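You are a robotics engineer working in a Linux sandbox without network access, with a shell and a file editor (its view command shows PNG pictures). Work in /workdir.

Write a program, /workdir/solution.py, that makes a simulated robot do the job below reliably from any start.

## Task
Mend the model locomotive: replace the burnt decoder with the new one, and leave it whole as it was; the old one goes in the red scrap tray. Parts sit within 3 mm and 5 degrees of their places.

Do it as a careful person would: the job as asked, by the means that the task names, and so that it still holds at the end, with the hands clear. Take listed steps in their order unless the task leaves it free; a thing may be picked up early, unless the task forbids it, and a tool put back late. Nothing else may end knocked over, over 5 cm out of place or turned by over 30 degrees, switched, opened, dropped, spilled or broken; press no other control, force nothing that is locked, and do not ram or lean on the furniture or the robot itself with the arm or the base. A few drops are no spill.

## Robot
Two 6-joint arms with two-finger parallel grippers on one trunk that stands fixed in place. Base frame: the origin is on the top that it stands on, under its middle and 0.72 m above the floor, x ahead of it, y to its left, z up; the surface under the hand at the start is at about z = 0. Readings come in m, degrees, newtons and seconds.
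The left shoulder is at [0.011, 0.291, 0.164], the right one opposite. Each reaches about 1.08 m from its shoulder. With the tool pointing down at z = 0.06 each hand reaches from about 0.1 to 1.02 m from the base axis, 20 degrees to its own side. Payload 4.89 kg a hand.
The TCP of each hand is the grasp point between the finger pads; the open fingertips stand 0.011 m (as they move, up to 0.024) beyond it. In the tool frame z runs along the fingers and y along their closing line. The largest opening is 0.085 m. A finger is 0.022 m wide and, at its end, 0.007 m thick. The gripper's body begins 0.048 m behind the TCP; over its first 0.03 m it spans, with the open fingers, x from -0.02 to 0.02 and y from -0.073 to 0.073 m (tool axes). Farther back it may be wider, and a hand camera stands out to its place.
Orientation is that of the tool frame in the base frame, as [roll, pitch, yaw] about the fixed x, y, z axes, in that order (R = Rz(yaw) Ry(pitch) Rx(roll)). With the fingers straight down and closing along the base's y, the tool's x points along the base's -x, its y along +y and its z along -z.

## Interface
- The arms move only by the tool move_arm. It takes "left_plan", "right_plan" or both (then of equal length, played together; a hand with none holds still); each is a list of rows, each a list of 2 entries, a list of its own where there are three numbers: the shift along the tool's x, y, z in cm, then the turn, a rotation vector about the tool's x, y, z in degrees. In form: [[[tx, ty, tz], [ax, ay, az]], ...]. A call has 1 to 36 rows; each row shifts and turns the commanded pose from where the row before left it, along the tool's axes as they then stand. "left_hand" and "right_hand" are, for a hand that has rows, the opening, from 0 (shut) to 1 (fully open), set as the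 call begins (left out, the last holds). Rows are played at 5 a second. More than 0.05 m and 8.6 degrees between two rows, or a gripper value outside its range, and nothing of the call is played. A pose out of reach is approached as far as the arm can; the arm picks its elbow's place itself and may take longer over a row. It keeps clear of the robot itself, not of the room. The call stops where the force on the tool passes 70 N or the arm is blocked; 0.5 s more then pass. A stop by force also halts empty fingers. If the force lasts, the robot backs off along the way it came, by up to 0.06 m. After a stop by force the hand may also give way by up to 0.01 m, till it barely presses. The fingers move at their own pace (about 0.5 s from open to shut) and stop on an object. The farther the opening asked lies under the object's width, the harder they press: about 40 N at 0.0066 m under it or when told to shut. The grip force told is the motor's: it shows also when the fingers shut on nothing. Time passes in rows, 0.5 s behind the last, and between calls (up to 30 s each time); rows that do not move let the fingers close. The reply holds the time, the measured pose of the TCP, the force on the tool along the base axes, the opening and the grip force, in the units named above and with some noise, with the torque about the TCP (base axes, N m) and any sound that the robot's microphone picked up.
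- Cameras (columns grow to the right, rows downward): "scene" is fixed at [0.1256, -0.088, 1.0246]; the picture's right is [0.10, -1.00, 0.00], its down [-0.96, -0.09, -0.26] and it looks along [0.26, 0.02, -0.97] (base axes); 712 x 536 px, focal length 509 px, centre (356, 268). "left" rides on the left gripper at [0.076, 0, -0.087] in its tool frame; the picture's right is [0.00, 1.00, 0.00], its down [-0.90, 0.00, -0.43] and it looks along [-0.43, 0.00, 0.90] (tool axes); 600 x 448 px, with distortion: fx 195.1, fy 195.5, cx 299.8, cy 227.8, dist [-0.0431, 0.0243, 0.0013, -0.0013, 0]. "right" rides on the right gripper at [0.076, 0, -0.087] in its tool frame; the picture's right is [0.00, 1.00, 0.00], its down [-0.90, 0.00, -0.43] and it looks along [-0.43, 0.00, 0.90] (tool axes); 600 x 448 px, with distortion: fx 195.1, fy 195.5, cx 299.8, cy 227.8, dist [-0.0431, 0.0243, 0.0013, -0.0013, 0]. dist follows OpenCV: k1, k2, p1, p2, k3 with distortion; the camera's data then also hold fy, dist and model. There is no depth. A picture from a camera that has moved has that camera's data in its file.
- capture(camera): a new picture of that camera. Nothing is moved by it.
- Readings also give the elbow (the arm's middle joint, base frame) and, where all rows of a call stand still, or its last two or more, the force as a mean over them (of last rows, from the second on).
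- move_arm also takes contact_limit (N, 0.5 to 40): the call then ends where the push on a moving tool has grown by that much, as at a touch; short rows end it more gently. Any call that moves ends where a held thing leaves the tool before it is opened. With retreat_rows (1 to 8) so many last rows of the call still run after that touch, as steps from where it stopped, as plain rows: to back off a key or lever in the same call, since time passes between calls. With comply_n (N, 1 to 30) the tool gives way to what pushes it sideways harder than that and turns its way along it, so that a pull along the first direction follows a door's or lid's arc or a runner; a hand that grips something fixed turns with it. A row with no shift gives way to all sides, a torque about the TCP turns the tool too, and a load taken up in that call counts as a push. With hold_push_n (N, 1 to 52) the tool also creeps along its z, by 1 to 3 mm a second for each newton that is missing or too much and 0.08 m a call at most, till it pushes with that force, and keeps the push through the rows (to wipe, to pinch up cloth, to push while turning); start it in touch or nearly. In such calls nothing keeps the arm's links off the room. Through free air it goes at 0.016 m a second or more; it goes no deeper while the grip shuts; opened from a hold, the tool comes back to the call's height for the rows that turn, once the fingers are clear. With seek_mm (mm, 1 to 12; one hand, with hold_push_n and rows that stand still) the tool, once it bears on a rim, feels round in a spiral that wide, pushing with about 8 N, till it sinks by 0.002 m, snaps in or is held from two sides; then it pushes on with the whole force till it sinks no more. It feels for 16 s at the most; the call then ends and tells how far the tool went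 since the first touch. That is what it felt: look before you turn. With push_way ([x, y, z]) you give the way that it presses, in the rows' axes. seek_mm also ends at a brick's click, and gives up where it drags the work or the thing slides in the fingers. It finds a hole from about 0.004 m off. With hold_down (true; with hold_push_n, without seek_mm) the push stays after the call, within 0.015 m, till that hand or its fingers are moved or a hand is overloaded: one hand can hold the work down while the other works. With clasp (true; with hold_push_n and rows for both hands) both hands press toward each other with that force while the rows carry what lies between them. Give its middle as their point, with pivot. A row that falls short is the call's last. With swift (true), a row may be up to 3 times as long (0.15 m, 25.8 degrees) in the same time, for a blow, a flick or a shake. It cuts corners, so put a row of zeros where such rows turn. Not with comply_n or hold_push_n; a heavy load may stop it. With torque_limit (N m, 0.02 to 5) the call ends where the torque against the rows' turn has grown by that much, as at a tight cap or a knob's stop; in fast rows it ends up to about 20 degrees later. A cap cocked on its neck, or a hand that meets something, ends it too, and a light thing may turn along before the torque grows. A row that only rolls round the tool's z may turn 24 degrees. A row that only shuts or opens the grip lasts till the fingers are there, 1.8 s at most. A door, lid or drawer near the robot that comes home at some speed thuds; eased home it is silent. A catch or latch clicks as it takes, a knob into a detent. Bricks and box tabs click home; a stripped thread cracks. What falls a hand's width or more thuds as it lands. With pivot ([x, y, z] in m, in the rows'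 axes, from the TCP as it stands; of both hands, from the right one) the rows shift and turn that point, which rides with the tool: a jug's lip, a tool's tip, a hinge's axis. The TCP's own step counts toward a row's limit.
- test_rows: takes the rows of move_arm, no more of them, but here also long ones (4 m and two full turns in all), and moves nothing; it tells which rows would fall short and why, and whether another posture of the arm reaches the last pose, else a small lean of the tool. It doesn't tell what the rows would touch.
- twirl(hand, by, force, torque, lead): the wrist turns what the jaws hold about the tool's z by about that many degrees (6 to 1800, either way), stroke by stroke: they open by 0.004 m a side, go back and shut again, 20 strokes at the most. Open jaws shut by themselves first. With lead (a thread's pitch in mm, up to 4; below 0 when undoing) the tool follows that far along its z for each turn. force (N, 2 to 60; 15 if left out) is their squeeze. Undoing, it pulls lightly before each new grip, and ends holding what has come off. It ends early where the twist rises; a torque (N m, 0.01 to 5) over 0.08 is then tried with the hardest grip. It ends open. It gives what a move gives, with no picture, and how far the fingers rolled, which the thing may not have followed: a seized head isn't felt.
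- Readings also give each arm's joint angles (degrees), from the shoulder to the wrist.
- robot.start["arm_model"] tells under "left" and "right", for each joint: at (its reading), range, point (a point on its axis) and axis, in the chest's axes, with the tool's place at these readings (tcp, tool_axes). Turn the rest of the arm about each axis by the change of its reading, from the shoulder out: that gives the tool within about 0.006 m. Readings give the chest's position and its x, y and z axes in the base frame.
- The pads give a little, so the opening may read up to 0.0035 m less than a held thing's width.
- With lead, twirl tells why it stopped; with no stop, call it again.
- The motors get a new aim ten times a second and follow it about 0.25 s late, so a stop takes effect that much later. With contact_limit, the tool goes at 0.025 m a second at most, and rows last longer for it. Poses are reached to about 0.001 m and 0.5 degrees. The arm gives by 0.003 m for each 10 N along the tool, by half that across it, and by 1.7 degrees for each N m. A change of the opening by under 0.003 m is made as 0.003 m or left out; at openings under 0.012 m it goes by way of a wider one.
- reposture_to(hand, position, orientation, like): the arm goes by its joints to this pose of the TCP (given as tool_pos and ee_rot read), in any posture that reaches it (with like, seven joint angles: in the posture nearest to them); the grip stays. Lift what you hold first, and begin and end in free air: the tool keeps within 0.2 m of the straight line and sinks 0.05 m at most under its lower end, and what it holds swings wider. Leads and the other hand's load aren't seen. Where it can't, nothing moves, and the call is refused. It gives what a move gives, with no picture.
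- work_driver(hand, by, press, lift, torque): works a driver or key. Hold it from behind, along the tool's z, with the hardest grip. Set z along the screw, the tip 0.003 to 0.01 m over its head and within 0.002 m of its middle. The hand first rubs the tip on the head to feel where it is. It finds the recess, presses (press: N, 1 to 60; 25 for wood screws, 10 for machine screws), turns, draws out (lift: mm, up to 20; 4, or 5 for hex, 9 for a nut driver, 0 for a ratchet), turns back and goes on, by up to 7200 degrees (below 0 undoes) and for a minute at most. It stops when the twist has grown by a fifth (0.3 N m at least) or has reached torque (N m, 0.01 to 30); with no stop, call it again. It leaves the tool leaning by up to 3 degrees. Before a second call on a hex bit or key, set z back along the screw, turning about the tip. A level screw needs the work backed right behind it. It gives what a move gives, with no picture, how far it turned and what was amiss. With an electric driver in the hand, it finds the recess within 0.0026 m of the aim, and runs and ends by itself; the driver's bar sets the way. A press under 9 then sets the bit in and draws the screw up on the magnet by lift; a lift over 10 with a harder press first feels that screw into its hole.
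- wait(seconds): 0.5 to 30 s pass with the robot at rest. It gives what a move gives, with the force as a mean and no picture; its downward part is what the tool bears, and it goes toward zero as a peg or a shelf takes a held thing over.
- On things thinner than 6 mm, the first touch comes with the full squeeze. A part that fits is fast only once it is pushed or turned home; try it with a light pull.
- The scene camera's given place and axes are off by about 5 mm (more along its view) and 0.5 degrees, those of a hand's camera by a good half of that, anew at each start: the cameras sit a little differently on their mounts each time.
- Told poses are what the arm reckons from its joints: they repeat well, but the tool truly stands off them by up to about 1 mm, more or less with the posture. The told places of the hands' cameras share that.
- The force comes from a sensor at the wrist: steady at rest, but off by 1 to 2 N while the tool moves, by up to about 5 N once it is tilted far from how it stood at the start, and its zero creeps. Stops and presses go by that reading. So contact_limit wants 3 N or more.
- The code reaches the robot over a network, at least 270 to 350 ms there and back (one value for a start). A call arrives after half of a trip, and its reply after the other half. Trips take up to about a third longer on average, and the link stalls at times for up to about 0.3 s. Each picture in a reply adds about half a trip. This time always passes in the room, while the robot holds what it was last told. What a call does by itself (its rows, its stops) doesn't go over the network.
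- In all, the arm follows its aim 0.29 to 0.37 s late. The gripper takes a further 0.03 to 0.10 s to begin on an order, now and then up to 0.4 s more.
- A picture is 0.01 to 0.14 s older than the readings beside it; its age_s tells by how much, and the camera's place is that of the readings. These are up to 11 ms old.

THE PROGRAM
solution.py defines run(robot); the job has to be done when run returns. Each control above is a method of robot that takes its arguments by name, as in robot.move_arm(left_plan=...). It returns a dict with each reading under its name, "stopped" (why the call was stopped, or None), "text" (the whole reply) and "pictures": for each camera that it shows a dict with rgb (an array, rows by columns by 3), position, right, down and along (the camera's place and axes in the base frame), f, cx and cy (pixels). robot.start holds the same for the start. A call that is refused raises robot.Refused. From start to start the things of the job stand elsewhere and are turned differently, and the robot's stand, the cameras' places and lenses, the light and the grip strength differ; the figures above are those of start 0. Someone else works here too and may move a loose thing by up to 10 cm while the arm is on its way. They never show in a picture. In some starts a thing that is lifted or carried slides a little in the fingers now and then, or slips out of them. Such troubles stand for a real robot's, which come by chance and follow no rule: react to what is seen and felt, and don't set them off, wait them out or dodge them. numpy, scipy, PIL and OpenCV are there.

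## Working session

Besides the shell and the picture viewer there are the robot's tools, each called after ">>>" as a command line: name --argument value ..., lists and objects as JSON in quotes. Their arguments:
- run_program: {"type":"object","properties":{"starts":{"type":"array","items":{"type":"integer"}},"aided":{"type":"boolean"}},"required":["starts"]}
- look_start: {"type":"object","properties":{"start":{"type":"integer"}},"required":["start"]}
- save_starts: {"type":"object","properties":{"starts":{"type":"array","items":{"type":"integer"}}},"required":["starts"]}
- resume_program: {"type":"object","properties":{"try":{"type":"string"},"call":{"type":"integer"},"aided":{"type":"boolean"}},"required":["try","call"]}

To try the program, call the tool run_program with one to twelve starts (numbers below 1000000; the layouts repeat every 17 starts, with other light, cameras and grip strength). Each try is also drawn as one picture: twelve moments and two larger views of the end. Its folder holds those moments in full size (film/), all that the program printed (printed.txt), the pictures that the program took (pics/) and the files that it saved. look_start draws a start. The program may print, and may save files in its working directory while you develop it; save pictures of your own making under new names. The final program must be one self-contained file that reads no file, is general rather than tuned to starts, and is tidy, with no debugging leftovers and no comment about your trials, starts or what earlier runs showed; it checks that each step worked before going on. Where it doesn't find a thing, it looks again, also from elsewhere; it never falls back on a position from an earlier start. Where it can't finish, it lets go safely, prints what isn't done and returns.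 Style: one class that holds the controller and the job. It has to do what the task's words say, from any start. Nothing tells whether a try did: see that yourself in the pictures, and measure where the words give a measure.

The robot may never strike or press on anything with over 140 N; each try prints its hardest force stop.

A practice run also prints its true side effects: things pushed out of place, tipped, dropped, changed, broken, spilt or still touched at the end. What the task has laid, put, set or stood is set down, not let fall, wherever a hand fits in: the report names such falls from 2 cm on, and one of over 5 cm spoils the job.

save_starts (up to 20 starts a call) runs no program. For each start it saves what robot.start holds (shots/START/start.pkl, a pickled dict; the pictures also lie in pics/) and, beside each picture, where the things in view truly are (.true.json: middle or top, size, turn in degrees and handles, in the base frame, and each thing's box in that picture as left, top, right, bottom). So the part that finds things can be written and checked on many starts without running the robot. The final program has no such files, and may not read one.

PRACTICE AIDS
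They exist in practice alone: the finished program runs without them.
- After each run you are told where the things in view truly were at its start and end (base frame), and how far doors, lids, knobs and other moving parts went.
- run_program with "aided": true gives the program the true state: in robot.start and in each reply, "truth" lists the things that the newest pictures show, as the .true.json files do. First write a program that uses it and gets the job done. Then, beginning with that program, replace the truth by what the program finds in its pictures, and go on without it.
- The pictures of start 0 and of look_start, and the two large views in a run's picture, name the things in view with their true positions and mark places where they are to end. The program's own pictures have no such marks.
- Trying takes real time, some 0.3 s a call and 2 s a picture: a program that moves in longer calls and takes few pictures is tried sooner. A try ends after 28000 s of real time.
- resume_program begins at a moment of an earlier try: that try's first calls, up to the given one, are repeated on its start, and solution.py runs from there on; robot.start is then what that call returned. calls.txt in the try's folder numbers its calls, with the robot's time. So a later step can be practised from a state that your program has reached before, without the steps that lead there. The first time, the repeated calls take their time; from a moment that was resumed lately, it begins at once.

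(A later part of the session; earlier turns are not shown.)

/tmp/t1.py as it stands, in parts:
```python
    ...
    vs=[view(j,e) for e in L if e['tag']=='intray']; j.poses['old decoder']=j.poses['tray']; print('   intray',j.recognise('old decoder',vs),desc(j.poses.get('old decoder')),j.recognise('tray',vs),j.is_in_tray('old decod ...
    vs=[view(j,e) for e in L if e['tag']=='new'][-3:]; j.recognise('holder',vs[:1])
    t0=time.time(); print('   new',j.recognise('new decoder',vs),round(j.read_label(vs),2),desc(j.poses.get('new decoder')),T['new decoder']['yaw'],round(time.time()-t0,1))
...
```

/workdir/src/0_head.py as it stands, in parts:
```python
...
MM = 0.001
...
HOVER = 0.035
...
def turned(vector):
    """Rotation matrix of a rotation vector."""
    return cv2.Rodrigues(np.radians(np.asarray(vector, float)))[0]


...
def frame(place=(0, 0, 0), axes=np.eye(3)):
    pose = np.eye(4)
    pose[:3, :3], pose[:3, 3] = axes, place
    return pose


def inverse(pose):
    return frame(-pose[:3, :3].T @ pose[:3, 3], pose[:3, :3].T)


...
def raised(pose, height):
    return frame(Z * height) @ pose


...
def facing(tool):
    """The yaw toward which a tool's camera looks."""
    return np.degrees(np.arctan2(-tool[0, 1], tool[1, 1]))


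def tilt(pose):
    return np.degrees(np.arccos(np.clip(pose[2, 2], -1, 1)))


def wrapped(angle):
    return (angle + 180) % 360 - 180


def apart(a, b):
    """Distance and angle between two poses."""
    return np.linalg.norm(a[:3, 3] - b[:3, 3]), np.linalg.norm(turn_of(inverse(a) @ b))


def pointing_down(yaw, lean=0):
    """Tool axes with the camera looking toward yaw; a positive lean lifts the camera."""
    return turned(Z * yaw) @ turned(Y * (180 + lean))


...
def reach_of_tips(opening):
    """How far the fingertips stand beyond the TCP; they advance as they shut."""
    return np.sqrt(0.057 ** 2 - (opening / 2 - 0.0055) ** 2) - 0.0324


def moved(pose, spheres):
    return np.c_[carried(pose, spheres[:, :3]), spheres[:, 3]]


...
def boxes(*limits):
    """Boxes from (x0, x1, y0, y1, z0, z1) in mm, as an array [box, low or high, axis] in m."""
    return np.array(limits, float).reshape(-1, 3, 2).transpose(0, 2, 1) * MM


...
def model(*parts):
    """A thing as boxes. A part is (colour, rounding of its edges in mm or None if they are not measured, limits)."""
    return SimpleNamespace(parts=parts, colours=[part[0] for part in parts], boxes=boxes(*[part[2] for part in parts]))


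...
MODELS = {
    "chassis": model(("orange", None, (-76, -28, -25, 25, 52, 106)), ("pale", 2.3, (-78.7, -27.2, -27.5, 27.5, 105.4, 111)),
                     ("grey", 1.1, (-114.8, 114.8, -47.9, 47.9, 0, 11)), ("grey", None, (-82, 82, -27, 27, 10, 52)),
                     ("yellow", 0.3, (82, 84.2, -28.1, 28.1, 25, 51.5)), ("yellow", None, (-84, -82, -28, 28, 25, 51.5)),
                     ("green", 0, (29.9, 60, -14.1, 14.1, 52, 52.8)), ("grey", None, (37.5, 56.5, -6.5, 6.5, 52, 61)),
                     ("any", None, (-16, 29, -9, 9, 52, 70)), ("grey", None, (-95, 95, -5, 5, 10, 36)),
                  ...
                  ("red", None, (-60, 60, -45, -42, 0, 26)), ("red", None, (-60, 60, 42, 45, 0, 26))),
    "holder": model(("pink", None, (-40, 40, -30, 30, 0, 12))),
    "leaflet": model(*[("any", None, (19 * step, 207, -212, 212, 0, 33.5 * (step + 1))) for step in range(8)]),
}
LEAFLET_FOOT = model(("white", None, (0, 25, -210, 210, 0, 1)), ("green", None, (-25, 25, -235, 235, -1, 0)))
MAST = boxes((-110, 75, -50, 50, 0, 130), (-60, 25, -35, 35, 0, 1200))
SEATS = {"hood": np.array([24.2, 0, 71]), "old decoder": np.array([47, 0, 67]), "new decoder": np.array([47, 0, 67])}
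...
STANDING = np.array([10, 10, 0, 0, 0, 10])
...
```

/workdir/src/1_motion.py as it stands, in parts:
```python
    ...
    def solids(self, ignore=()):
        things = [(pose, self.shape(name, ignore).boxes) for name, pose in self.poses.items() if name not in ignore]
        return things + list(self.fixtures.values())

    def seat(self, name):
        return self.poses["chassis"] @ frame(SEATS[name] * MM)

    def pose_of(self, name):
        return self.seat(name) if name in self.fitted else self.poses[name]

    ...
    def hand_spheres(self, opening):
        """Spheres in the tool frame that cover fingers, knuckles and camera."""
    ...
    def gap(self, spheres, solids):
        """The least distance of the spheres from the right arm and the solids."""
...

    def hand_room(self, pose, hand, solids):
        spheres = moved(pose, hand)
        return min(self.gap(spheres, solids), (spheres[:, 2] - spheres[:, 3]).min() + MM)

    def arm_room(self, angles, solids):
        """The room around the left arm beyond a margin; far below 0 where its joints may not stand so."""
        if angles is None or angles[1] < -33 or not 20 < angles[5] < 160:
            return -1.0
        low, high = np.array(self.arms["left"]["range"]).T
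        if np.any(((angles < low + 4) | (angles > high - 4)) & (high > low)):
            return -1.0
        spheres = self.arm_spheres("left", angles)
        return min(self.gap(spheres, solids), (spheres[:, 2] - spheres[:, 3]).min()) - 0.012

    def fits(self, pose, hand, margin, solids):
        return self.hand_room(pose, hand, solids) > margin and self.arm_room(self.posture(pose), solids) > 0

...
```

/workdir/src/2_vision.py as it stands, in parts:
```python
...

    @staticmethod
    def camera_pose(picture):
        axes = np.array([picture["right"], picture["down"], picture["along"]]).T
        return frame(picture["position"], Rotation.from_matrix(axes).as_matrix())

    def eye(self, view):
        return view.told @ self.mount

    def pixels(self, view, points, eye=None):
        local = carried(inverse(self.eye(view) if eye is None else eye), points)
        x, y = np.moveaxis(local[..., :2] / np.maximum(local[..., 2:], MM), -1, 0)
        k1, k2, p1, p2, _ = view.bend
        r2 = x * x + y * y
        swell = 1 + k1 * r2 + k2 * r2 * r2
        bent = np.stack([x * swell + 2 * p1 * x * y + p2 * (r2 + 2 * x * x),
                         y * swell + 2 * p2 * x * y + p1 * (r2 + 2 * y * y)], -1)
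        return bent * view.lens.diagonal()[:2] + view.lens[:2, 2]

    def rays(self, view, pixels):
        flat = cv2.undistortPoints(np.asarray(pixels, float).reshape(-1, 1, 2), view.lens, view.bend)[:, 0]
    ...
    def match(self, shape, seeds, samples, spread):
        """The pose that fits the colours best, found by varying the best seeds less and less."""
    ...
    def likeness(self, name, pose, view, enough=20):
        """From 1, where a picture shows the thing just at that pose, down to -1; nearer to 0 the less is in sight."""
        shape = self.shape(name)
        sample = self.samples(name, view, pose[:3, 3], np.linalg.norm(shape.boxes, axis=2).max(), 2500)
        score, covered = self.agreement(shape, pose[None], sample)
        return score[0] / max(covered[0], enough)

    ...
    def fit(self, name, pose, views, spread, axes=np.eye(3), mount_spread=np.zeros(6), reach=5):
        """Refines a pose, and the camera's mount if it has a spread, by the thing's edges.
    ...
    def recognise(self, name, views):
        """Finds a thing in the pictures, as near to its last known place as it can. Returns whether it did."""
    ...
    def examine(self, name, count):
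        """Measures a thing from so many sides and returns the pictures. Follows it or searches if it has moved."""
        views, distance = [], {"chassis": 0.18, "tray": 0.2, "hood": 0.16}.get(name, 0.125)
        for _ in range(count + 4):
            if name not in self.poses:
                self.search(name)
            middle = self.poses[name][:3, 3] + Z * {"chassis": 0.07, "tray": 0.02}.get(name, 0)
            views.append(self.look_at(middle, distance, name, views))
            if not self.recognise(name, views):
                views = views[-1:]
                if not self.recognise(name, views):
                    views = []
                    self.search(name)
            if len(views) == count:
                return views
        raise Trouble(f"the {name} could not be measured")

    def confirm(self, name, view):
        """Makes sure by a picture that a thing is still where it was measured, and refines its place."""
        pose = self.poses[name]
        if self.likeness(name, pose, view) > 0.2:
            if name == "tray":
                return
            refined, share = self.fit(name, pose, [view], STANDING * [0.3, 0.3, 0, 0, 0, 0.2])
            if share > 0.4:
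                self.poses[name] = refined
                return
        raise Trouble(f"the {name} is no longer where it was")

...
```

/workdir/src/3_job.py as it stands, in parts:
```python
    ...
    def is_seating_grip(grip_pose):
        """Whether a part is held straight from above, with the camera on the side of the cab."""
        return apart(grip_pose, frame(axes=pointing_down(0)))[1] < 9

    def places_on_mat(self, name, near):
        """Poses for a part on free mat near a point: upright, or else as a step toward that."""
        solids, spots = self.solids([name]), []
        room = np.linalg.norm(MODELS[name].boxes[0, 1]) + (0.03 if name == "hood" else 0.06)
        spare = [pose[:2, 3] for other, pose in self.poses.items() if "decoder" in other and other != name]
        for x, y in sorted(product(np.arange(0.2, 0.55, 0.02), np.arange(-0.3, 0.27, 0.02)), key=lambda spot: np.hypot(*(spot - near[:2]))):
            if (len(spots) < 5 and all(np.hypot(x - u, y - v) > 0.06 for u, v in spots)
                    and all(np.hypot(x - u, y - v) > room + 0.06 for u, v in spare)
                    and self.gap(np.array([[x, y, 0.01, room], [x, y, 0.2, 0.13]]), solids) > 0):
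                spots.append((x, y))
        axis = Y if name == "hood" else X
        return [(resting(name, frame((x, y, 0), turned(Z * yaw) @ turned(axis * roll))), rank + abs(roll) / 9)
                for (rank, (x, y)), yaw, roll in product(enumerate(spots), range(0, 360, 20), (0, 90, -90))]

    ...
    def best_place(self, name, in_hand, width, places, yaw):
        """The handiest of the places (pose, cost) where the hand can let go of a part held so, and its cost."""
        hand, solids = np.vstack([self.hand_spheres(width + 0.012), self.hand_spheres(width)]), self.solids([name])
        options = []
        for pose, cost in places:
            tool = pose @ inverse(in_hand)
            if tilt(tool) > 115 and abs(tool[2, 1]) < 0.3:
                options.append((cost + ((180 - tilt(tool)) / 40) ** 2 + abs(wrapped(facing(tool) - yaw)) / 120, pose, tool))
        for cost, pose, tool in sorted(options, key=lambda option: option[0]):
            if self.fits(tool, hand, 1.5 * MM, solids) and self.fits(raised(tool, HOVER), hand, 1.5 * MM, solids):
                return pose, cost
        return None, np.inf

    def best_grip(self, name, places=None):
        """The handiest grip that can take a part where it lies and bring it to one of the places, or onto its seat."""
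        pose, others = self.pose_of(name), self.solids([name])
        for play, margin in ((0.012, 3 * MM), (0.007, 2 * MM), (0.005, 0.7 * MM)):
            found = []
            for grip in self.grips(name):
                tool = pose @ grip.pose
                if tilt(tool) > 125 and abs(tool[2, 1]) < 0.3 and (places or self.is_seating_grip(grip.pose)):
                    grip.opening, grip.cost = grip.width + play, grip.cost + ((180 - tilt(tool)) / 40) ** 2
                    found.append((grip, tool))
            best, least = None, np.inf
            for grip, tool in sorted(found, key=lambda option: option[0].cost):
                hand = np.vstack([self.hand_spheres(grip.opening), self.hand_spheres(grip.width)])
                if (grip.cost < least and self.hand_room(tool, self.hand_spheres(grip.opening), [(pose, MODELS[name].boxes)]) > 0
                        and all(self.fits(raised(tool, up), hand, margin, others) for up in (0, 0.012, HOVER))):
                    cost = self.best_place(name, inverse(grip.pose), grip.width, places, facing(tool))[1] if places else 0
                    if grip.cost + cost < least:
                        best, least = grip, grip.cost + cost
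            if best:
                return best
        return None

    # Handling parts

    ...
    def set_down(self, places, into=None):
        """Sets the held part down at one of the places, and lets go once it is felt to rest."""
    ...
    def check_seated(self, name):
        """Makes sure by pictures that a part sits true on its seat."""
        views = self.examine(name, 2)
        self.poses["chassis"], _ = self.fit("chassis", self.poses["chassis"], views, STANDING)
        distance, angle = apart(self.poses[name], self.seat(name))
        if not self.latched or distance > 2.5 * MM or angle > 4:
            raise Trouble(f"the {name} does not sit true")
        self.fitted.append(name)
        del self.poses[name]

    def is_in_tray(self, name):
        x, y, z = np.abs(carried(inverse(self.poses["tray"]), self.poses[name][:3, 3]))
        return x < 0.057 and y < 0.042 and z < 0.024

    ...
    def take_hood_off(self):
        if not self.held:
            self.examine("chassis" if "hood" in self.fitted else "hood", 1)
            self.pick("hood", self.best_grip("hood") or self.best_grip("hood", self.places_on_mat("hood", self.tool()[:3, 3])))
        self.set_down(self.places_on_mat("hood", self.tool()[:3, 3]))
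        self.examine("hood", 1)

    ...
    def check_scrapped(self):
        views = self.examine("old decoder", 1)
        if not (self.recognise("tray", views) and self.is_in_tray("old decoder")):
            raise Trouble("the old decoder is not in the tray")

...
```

```bash
cd /workdir; python3 - <<'E'
h=open('/workdir/src/0_head.py').read()
h=h.replace('("green", None, (-25, 25, -235, 235, -1, 0))','("green", None, (-12, 20, -240, 240, -1, 0))')
h=h.replace('"holder": model(("pink", None,','"holder": model(("pink", 0.5,')
open('/workdir/src/0_head.py','w').write(h)
s=open('/workdir/src/3_job.py').read()
a=s.index('    @staticmethod\n    def grips'); b=s.index('    @staticmethod\n    def is_seating_grip')
s=s[:a]+'''    @staticmethod
    def grips(name, pose):
        """Ways to hold a part that lies so: the tool's pose in the part's frame, the width held, and a cost."""
        half, deepest = MODELS[name].boxes[0, 1], 13 * MM if name == "hood" else 8.5 * MM
        body = np.array(list(product(*np.linspace(-half, half, 9).T)))
        closings = [(Z * 0, 0), (Z * 180, 0), (Z * 90, 0.3), (-Z * 90, 0.3), (X * 90, 1), (-X * 90, 1)]
        for (turn, drawback), lean in product(closings, range(-180, 180, 10)):
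            axes = turned(turn) @ pointing_down(0, lean)
            width, slant = 2 * half @ np.abs(axes[:, 1]), 180 - tilt(pose[:3, :3] @ axes)
            if width > 0.07 or slant > 62 or abs(pose[2, :3] @ axes[:, 1]) > 0.3:
                continue
            across, _, along = (body @ axes).T
            for aside, depth in product(np.array([0, 0.5, -0.5, 1, -1]) * across.max(), np.arange(deepest, along.min(), -deepest / 4)):
                pinched = (np.abs(across - aside) < 0.011) & (along < depth) & (along > depth - 0.037)
                if pinched.mean() > (0.06 if name == "hood" else 0.25) and depth - along[pinched].min() > 7 * MM:
                    cost = drawback + (deepest - depth) / deepest + 2 * abs(aside) / across.max() + (slant / 40) ** 2
                    yield SimpleNamespace(pose=frame(axes @ [aside, 0, depth - reach_of_tips(width)], axes), width=width, cost=cost)

'''+s[b:]
s=s.replace("return apart(grip_pose, frame(axes=pointing_down(0)))[1] < 9","return apart(grip_pose, frame(axes=pointing_down(0)))[1] < 9 and abs(grip_pose[0, 3]) < 4.5 * MM")
a=s.index('    def best_grip'); b=s.index('    # Handling parts')
s=s[:a]+'''    def best_grip(self, name, places=None):
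        """The handiest grip that can take a part where it lies and bring it to one of the places, or onto its seat."""
        pose, others = self.pose_of(name), self.solids([name])
        grips = [grip for grip in self.grips(name, pose) if places is not None or self.is_seating_grip(grip.pose)]
        options = [(grip.cost + squeeze, play, margin, grip) for grip in grips
                   for squeeze, play, margin in ((0, 0.012, 2.5 * MM), (1, 0.008, 1.5 * MM), (3, 0.005, 0.5 * MM))]
        best, least = None, np.inf
        for cost, play, margin, grip in sorted(options, key=lambda option: option[0]):
            if cost >= least:
                break
            tool, opened = pose @ grip.pose, self.hand_spheres(grip.width + play)
            hand = np.vstack([opened, self.hand_spheres(grip.width)])
            if (self.hand_room(tool, opened, [(pose, MODELS[name].boxes)]) > 0
                    and all(self.fits(raised(tool, up), hand, margin, others) for up in (0, 0.012, HOVER))):
                if places is not None:
                    cost += self.best_place(name, inverse(grip.pose), grip.width, places, facing(tool))[1]
                if cost < least:
                    best, least = SimpleNamespace(**vars(grip), opening=grip.width + play), cost
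        return best

'''+s[b:]
s=s.replace("np.arange(0.2, 0.55, 0.02), np.arange(-0.3, 0.27, 0.02)","np.arange(0.14, 0.55, 0.02), np.arange(-0.3, 0.27, 0.02)")
s=s.replace('''        options = []
        for pose, cost in places:
            tool = pose @ inverse(in_hand)
            if tilt(tool) > 115 and abs(tool[2, 1]) < 0.3:
                options.append((cost + ((180 - tilt(tool)) / 40) ** 2 + abs(wrapped(facing(tool) - yaw)) / 120, pose, tool))
        for cost, pose, tool in sorted(options, key=lambda option: option[0]):
''','''        options, grip = [], inverse(in_hand)
        for pose, cost in places:
            tool = pose @ grip
            if tool[2, 2] < -0.4 and abs(tool[2, 1]) < 0.3 and self.lowest(tool, hand) > 0.5 * MM:
                options.append((cost + ((180 - tilt(tool)) / 40) ** 2 + abs(wrapped(facing(tool) - yaw)) / 120, pose, tool))
        for cost, pose, tool in sorted(options, key=lambda option: option[0]):
''')
s=s.replace('''        self.set_down(self.places_on_mat("hood", self.tool()[:3, 3]))
''','''        away = self.poses["chassis"][:3, 3] - self.poses["new decoder"][:3, 3]
        self.set_down(self.places_on_mat("hood", self.tool()[:3, 3] + 0.1 * away / np.linalg.norm(away)))
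''')
open('/workdir/src/3_job.py','w').write(s)
s=open('/workdir/src/1_motion.py').read()
s=s.replace('''    def hand_room(self, pose, hand, solids):
        spheres = moved(pose, hand)
        return min(self.gap(spheres, solids), (spheres[:, 2] - spheres[:, 3]).min() + MM)
''','''    @staticmethod
    def lowest(pose, spheres):
        return (spheres[:, :3] @ pose[2, :3] - spheres[:, 3]).min() + pose[2, 3]

    def hand_room(self, pose, hand, solids):
        return min(self.gap(moved(pose, hand), solids), self.lowest(pose, hand) + MM)
''')
s=s.replace("(spheres[:, 2] - spheres[:, 3]).min()) - 0.012","self.lowest(np.eye(4), spheres)) - 0.012")
open('/workdir/src/1_motion.py','w').write(s)
s=open('/workdir/src/2_vision.py').read()
s=s.replace('''            if len(views) == count:
                return views
''','''            if len(views) == count:
                if name in SEATS:
                    self.measure_neighbours(name, views)
                return views
''')
s=s.replace('''    def confirm(self''','''    def measure_neighbours(self, name, views):
        """Refines the places of the things that stand near a loose part, as the fingers must pass between them."""
        for other in {"chassis", "tray", "holder"} & set(self.poses):
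            pose = self.poses[other]
            seen = [view for view in views if self.likeness(other, pose, view, 400) > 0.3]
            if seen and apart(pose, self.poses[name])[0] < 0.15:
                if other == "tray":
                    samples = [self.samples(other, view, pose[:3, 3], 0.09, 3000) for view in seen]
                    self.poses[other] = self.match(MODELS[other], [pose], samples, STANDING / 3)
                else:
                    self.poses[other], _ = self.fit(other, pose, seen, STANDING / 3, reach=7)

    def confirm(self''')
open('/workdir/src/2_vision.py','w').write(s)
s=open('/workdir/src/3_job.py').read()
s=s.replace('''        views = self.examine(name, 2)
        self.poses["chassis"], _ = self.fit("chassis", self.poses["chassis"], views, STANDING)
''','''        self.examine(name, 2)
''').replace('''        views = self.examine("old decoder", 1)
        if not (self.recognise("tray", views) and self.is_in_tray("old decoder")):''','''        self.examine("old decoder", 2)
        if not self.is_in_tray("old decoder"):''')
open('/workdir/src/3_job.py','w').write(s)
E
sed -i "s/j.recognise('holder',vs\[:1\])/j.recognise('holder',vs[:1]); j.recognise('new decoder',vs); j.measure_neighbours('new decoder',vs); print('   nb',desc(j.poses['holder']),desc(j.poses['tray']),T['red scrap tray']['centre'])/" /tmp/t1.py; python3 /tmp/t1.py | grep -v "hood\|True, True"
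```

```text
[0, 30, -120]
/workdir/runs/008_start0 wall 0.73 [529.5, 40.9, 0.0] h0.1 t0.0 true [528.1, 21.6, 0.0] h2.0 t0.0 0.9
   old [-0.0, 0.0, 18.1] h180.0 t180.0 0.0296 [445.1, -234.4, 16.0] h-39.7 t0.0 0.12
   intray True [440.7, -231.5, 16.7] h-91.9 t7.1 True True
   nb [311.9, -229.9, 0.0] h-93.9 t0.0 [439.3, -234.8, 0.0] h80.9 t0.0 [0.44, -0.233, 0.013]
   new True 0.86 [281.4, -281.0, 13.2] h72.7 t22.6 72.0 1.1
   direct None 0.1
   regrasp ('[5.5, 0.0, 15.0] h180.0 t160.0', np.float64(0.0296), '[281.2, -281.7, 29.2] h-107.3 t177.4', '[200.0, -260.0, 12.0] h80.0 t0.0', '[201.0, -254.6, 27.0] h-100.0 t160.0') 0.3
/workdir/runs/008_start11 wall 0.683 [469.3, -6.4, 0.0] h-4.0 t0.0 true [469.2, -1.2, 0.0] h-4.0 t0.0 1.0
   old [-0.0, 0.0, 18.1] h180.0 t180.0 0.0296 [398.5, -333.1, 16.0] h-140.0 t0.0 0.1
   intray True [393.2, -334.0, 16.5] h-86.3 t5.1 True True
   nb [242.0, -242.4, 0.0] h-113.3 t0.0 [394.1, -335.7, 0.0] h98.5 t0.0 [0.394, -0.334, 0.013]
   new True 0 [275.1, -294.4, 10.1] h-176.4 t41.5 -176.0 1.0
   direct None 0.1
   regrasp ('[0.0, -5.2, 17.7] h90.0 t130.0', np.float64(0.0416), '[275.7, -302.2, 26.8] h-86.4 t171.5', '[360.0, -180.0, 12.0] h140.0 t0.0', '[363.3, -176.0, 29.7] h-130.0 t130.0') 2.5
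/workdir/runs/008_start2 wall 0.588 [370.1, -132.3, 0.0] h0.3 t0.0 true [371.1, -127.4, 0.0] h2.0 t0.0 1.0
   old [-0.0, 0.0, 18.1] h180.0 t180.0 0.0296 [278.4, -253.0, 16.0] h-86.5 t0.0 0.04
   intray True [279.5, -246.3, 18.6] h-87.1 t0.9 True True
   nb [149.3, -312.7, 0.0] h129.2 t0.0 [279.8, -248.2, 0.0] h-178.9 t0.0 [0.279, -0.248, 0.013]
   new True 0.29 [148.4, -313.3, 15.7] h-50.1 t2.1 -51.0 0.4
   direct None 0.1
   regrasp ('[-4.3, 0.0, 24.1] h180.0 t170.0', np.float64(0.0256), '[144.8, -310.0, 39.7] h129.6 t168.4', '[140.0, 140.0, 12.0] h-40.0 t0.0', '[136.7, 142.7, 36.1] h140.0 t170.0') 0.5
/workdir/runs/008_start3 wall 0.727 [475.9, 66.0, 0.0] h-5.9 t0.0 true [479.5, 69.1, 0.0] h-6.0 t0.0 0.8
   old [-0.0, 0.0, 18.1] h180.0 t180.0 0.0296 [501.1, -250.3, 17.3] h-129.6 t15.0 1.28
   intray True [490.6, -243.9, 20.7] h-92.8 t7.2 True True
   nb [307.2, -200.4, 0.0] h71.3 t0.0 [491.3, -245.6, 0.0] h81.2 t0.0 [0.491, -0.247, 0.013]
   new True 0.28 [320.6, -262.0, 12.0] h80.1 t33.1 80.0 1.0
   direct None 0.1
   regrasp ('[5.5, 0.0, 15.0] h180.0 t160.0', np.float64(0.0296), '[320.0, -265.6, 27.6] h-99.9 t166.9', '[180.0, -240.0, 12.0] h80.0 t0.0', '[181.0, -234.6, 27.0] h-100.0 t160.0') 0.4
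/workdir/runs/008_start5 wall 0.492 [260.9, -122.7, 0.0] h0.1 t0.0 true [267.1, -132.1, 0.0] h3.0 t0.0 1.2
   old [-0.0, 0.0, 18.1] h180.0 t180.0 0.0296 [185.3, -271.8, 16.0] h-93.0 t0.0 0.84
   intray True [185.5, -287.3, 17.0] h-86.8 t5.2 True True
   nb [47.4, -287.0, 0.0] h-105.3 t0.0 [187.7, -288.3, 0.0] h90.5 t0.0 [0.186, -0.288, 0.013]
   new True 0 [116.0, -275.8, 8.4] h64.5 t87.8 64.0 0.9
   direct None 0.1
   regrasp ('[0.0, 19.3, -3.4] h90.0 t80.0', np.float64(0.0416), '[112.2, -274.2, 27.5] h-25.7 t167.8', '[140.0, 240.0, 8.8] h-160.0 t90.0', '[141.2, 236.8, 28.1] h110.0 t170.0') 25.4
/workdir/runs/008_start7 wall 0.674 [450.7, -114.3, 0.0] h1.9 t0.0 true [458.0, -102.3, 0.0] h-1.0 t0.0 1.0
   old [-0.0, 0.0, 18.1] h180.0 t180.0 0.0296 [382.4, -340.2, 16.0] h-131.1 t0.0 0.09
   intray True [384.8, -341.6, 19.7] h-91.9 t1.6 True True
   nb [230.5, -254.2, 0.0] h108.5 t0.0 [385.8, -343.1, 0.0] h-98.7 t0.0 [0.385, -0.342, 0.013]
   new True 1.04 [230.6, -254.2, 17.3] h-71.2 t1.1 -72.0 1.1
   direct ('[-0.0, 0.0, 22.4] h180.0 t180.0', np.float64(0.0296)) 0.1
/workdir/runs/008_start9 wall 0.723 [465.3, 85.8, 0.0] h-14.0 t0.0 true [468.9, 87.5, 0.0] h-14.0 t0.0 0.9
   old [-0.0, 0.0, 18.1] h180.0 t180.0 0.0296 [456.8, -280.0, 17.3] h-121.8 t15.0 1.41
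   intray False [456.8, -280.0, 0.0] h88.2 t0.0 True True
   nb [310.0, -280.5, 0.0] h-107.3 t0.0 [457.5, -283.2, 0.0] h85.5 t0.0 [0.457, -0.283, 0.013]
   new True 1.04 [293.2, -196.7, 11.2] h-144.0 t1.1 -144.0 1.1
   direct ('[-0.0, 0.0, 16.0] h180.0 t180.0', np.float64(0.0296)) 0.1
/workdir/runs/006_start8 wall 0.725 [454.0, 87.5, 0.0] h-16.8 t0.0 true [461.2, 94.4, 0.0] h-17.0 t0.0 1.0
   old [-0.0, 0.0, 18.1] h180.0 t180.0 0.0296 [484.8, -269.0, 17.6] h-117.4 t30.0 1.99
   intray False [484.8, -269.0, 0.0] h62.6 t0.0 True True
   nb [361.2, -241.6, 0.0] h-80.4 t0.0 [484.8, -272.9, 0.0] h64.6 t0.0 [0.485, -0.272, 0.013]
   new True 1.01 [360.3, -186.7, 12.5] h114.7 t32.8 115.0 1.1
   direct ('[-0.0, 0.0, 22.4] h180.0 t180.0', np.float64(0.0296)) 0.1
```

```bash
cd /workdir && wc -l src/* dev/* && cat src/0_head.py
```

```text
   195 src/0_head.py
   224 src/1_motion.py
   419 src/2_vision.py
   267 src/3_job.py
    77 dev/ba.py
    67 dev/ba2.py
    54 dev/base.py
     7 dev/build.py
     5 dev/data.py
    25 dev/e1.py
    63 dev/e2.py
    62 dev/e3.py
    89 dev/e4.py
     7 dev/e5.py
    72 dev/logger.py
    18 dev/mont.py
   244 dev/motion.py
     9 dev/mounts.pkl
    37 dev/off.py
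   139 dev/vis.py
  2080 total
"""Replaces the burnt decoder of a model locomotive, working with the left arm and the camera on its hand.

Every thing is modelled as a few coloured boxes. The models are matched to the pictures to find the things,
and the same boxes keep the arm clear of them. Poses are 4 x 4 matrices; lengths are in m, angles in degrees.
"""
import re
from itertools import product
from types import SimpleNamespace

import cv2
import numpy as np
from scipy import ndimage
from scipy.spatial.transform import Rotation

MM = 0.001
X, Y, Z = np.eye(3)
WIDE_OPEN = 0.085
HOVER = 0.035
Trouble = RuntimeError


def turned(vector):
    """Rotation matrix of a rotation vector."""
    return cv2.Rodrigues(np.radians(np.asarray(vector, float)))[0]


def turn_of(matrix):
    """Rotation vector of a rotation matrix or a pose."""
    return Rotation.from_matrix(matrix[:3, :3]).as_rotvec(degrees=True)


def frame(place=(0, 0, 0), axes=np.eye(3)):
    pose = np.eye(4)
    pose[:3, :3], pose[:3, 3] = axes, place
    return pose


def inverse(pose):
    return frame(-pose[:3, :3].T @ pose[:3, 3], pose[:3, :3].T)


def carried(pose, points):
    return np.asarray(points) @ pose[:3, :3].T + pose[:3, 3]


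def raised(pose, height):
    return frame(Z * height) @ pose


def nudged(pose, change, axes=np.eye(3)):
    """The pose shifted by change[:3] (mm) along the axes and turned by change[3:] about its own origin."""
    return frame(pose[:3, 3] + axes @ change[:3] * MM, turned(axes @ change[3:]) @ pose[:3, :3])


def heading(pose):
    return np.degrees(np.arctan2(pose[1, 0], pose[0, 0]))


def facing(tool):
    """The yaw toward which a tool's camera looks."""
    return np.degrees(np.arctan2(-tool[0, 1], tool[1, 1]))


def tilt(pose):
    return np.degrees(np.arccos(np.clip(pose[2, 2], -1, 1)))


def wrapped(angle):
    return (angle + 180) % 360 - 180


def apart(a, b):
    """Distance and angle between two poses."""
    return np.linalg.norm(a[:3, 3] - b[:3, 3]), np.linalg.norm(turn_of(inverse(a) @ b))


def pointing_down(yaw, lean=0):
    """Tool axes with the camera looking toward yaw; a positive lean lifts the camera."""
    return turned(Z * yaw) @ turned(Y * (180 + lean))


def between(start, goal, step, winding=0):
    """Poses along a straight line, at most a step apart; winding adds whole turns about the vertical."""
    change = goal[:3, :3] @ start[:3, :3].T
    _, _, z, w = Rotation.from_matrix(change).as_quat()
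    spin = wrapped(2 * np.degrees(np.arctan2(z, w))) + 360 * winding
    lean, shift = turn_of(turned(-Z * spin) @ change), goal[:3, 3] - start[:3, 3]
    count = 1 + int(max(np.linalg.norm(shift) / step, np.hypot(spin, np.linalg.norm(lean)) / 7.5))
    return [frame(start[:3, 3] + shift * t, turned(Z * spin * t) @ turned(lean * t) @ start[:3, :3])
            for t in np.arange(1, count + 1) / count]


def reach_of_tips(opening):
    """How far the fingertips stand beyond the TCP; they advance as they shut."""
    return np.sqrt(0.057 ** 2 - (opening / 2 - 0.0055) ** 2) - 0.0324


def moved(pose, spheres):
    return np.c_[carried(pose, spheres[:, :3]), spheres[:, 3]]


def filled(shape):
    """Points all through a model, as spheres without a radius."""
    grids = [product(*[np.linspace(a, b, 2 + int((b - a) / 0.016)) for a, b in box.T], [0]) for box in shape.boxes]
    return np.array([point for grid in grids for point in grid])


def resting(name, pose, floor=0):
    """The pose, lowered or raised till the named thing touches a floor."""
    return raised(pose, floor - moved(pose, filled(MODELS[name]))[:, 2].min())


def boxes(*limits):
    """Boxes from (x0, x1, y0, y1, z0, z1) in mm, as an array [box, low or high, axis] in m."""
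    return np.array(limits, float).reshape(-1, 3, 2).transpose(0, 2, 1) * MM


def cast(parts, origin, directions):
    """How many times its direction each ray goes till it meets each box: [box, ...], infinite for a miss."""
    pace = 1 / np.moveaxis(directions + 1e-9, -1, 0).astype(np.float32, order="C")
    reaches = []
    for box in parts:
        low, high = (np.moveaxis(np.atleast_2d(corner - origin), -1, 0).astype(np.float32) * pace for corner in box)
        enter, leave = np.minimum(low, high).max(0), np.maximum(low, high).min(0)
        reaches.append(np.where((enter <= leave) & (leave > 0), enter, np.inf))
    return np.array(reaches)


def lettering(word):
    """The ink of a decoder's label, 0.25 mm a pixel, less what looks the same when turned half round."""
    canvas = cv2.putText(np.zeros((200, 900), np.uint8), word, (20, 150), cv2.FONT_HERSHEY_SIMPLEX, 5, 255, 22)
    left, top, width, height = cv2.boundingRect(canvas)
    ink = cv2.resize(np.float32(canvas[top:top + height, left:left + width]), (75, 10), interpolation=cv2.INTER_AREA)
    ink = cv2.GaussianBlur(np.pad(ink, ((11, 12), (7, 7))), (0, 0), 1.3)
    ink -= ink[::-1, ::-1].copy()
    ink -= cv2.GaussianBlur(ink, (0, 0), 14)
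    return ink / np.linalg.norm(ink)


def sort_colours(rgb):
    """A mask for each colour, judged after balancing the picture by the green of the mat."""
    smooth = cv2.GaussianBlur(rgb, (3, 3), 0.6).astype(np.float32)
    for _ in range(2):
        hue, saturation, value = cv2.split(cv2.cvtColor(smooth, cv2.COLOR_RGB2HSV))
        green = (hue > 110) & (hue < 192) & (saturation > 0.14) & (value > 35)
        if green.mean() > 0.05:
            smooth *= np.float32([101, 140, 119]) / np.median(smooth[green], 0)
    hue = wrapped(hue)
    vivid, neutral = (saturation > 0.45) & (value > 45), (saturation < 0.24) & ~green
    return dict(green=green, grey=neutral, pale=neutral & (value > 100), white=(saturation < 0.3) & ~green & (value > 125),
                dark=(saturation < 0.55) & ~green & (value < 110), red=vivid & (np.abs(hue) < 13),
                orange=vivid & (hue >= 13) & (hue < 40), yellow=vivid & (hue >= 40) & (hue < 72),
                pink=(saturation > 0.14) & ~vivid & (hue > -45) & (hue < 18) & (value > 125),
                blue=(hue > -153) & (hue < -85) & (saturation > np.where(hue < -145, 0.42, 0.27)) & (value > 55))


def model(*parts):
    """A thing as boxes. A part is (colour, rounding of its edges in mm or None if they are not measured, limits)."""
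    return SimpleNamespace(parts=parts, colours=[part[0] for part in parts], boxes=boxes(*[part[2] for part in parts]))


# Weights of red, green and blue in which a part of this colour is brighter than what lies around it.
TINTS = dict(orange=(1, -0.4, -0.6), blue=(-0.5, -0.5, 1), yellow=(0.5, 0.5, -1), green=(-0.5, 1, -0.5),
             white=(0.7, 0.3, 0), grey=(1, -1.4, 0.4), pale=(0.8, -0.8, 0.8), red=(1, -0.8, -0.2), pink=(1, -1, 0))

DECODER = (("blue", 1, (-14.8, 14.8, -8.8, 8.8, -6, 6)), ("white", 0, (-11.5, 11.5, -5, 5, 6, 6.1)),
           ("dark", None, (-6.5, 6.5, -3.5, 3.5, -12, -6)))
MODELS = {
    "chassis": model(("orange", None, (-76, -28, -25, 25, 52, 106)), ("pale", 2.3, (-78.7, -27.2, -27.5, 27.5, 105.4, 111)),
                     ("grey", 1.1, (-114.8, 114.8, -47.9, 47.9, 0, 11)), ("grey", None, (-82, 82, -27, 27, 10, 52)),
                     ("yellow", 0.3, (82, 84.2, -28.1, 28.1, 25, 51.5)), ("yellow", None, (-84, -82, -28, 28, 25, 51.5)),
                     ("green", 0, (29.9, 60, -14.1, 14.1, 52, 52.8)), ("grey", None, (37.5, 56.5, -6.5, 6.5, 52, 61)),
                     ("any", None, (-16, 29, -9, 9, 52, 70)), ("grey", None, (-95, 95, -5, 5, 10, 36)),
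                     ("grey", None, (63, 68, -17, 17, 52, 58)), ("grey", None, (-21, -16, -17, 17, 52, 58))),
    "hood": model(("orange", 0.2, (-49.25, 49.25, -20.2, 20.2, -19, 19.4)), ("dark", None, (-3.6, 3.6, -3.6, 3.6, 19, 30)),
                  ("any", None, (-49.3, 49.3, -15, 15, -11, 13)), ("any", None, (-46, 46, -20.25, 20.25, -16, -12))),
    "new decoder": model(*DECODER),
    "old decoder": model(*DECODER, ("dark", None, (-3, 15, -9, 9, 6, 6.6))),
    "tray": model(("red", None, (-60, 60, -45, 45, 0, 4)),
                  ("red", None, (-60, -57, -45, 45, 0, 26)), ("red", None, (57, 60, -45, 45, 0, 26)),
                  ("red", None, (-60, 60, -45, -42, 0, 26)), ("red", None, (-60, 60, 42, 45, 0, 26))),
    "holder": model(("pink", 0.5, (-40, 40, -30, 30, 0, 12))),
    "leaflet": model(*[("any", None, (19 * step, 207, -212, 212, 0, 33.5 * (step + 1))) for step in range(8)]),
}
LEAFLET_FOOT = model(("white", None, (0, 25, -210, 210, 0, 1)), ("green", None, (-12, 20, -240, 240, -1, 0)))
MAST = boxes((-110, 75, -50, 50, 0, 130), (-60, 25, -35, 35, 0, 1200))
SEATS = {"hood": np.array([24.2, 0, 71]), "old decoder": np.array([47, 0, 67]), "new decoder": np.array([47, 0, 67])}
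TWINS = {"old decoder": "new decoder", "new decoder": "old decoder"}
HALF_TURN = frame(axes=turned(Z * 180))

# How far (mm along, degrees about x, y, z) a pose may be from its estimate.
STANDING = np.array([10, 10, 0, 0, 0, 10])
LOOSE = np.array([5, 5, 5, 15, 15, 15])
IN_HAND = np.array([1.5, 0.3, 6, 0.3, 8, 0.5])
MOUNT = np.array([3, 3, 5, 0.4, 0.4, 0.4])
```

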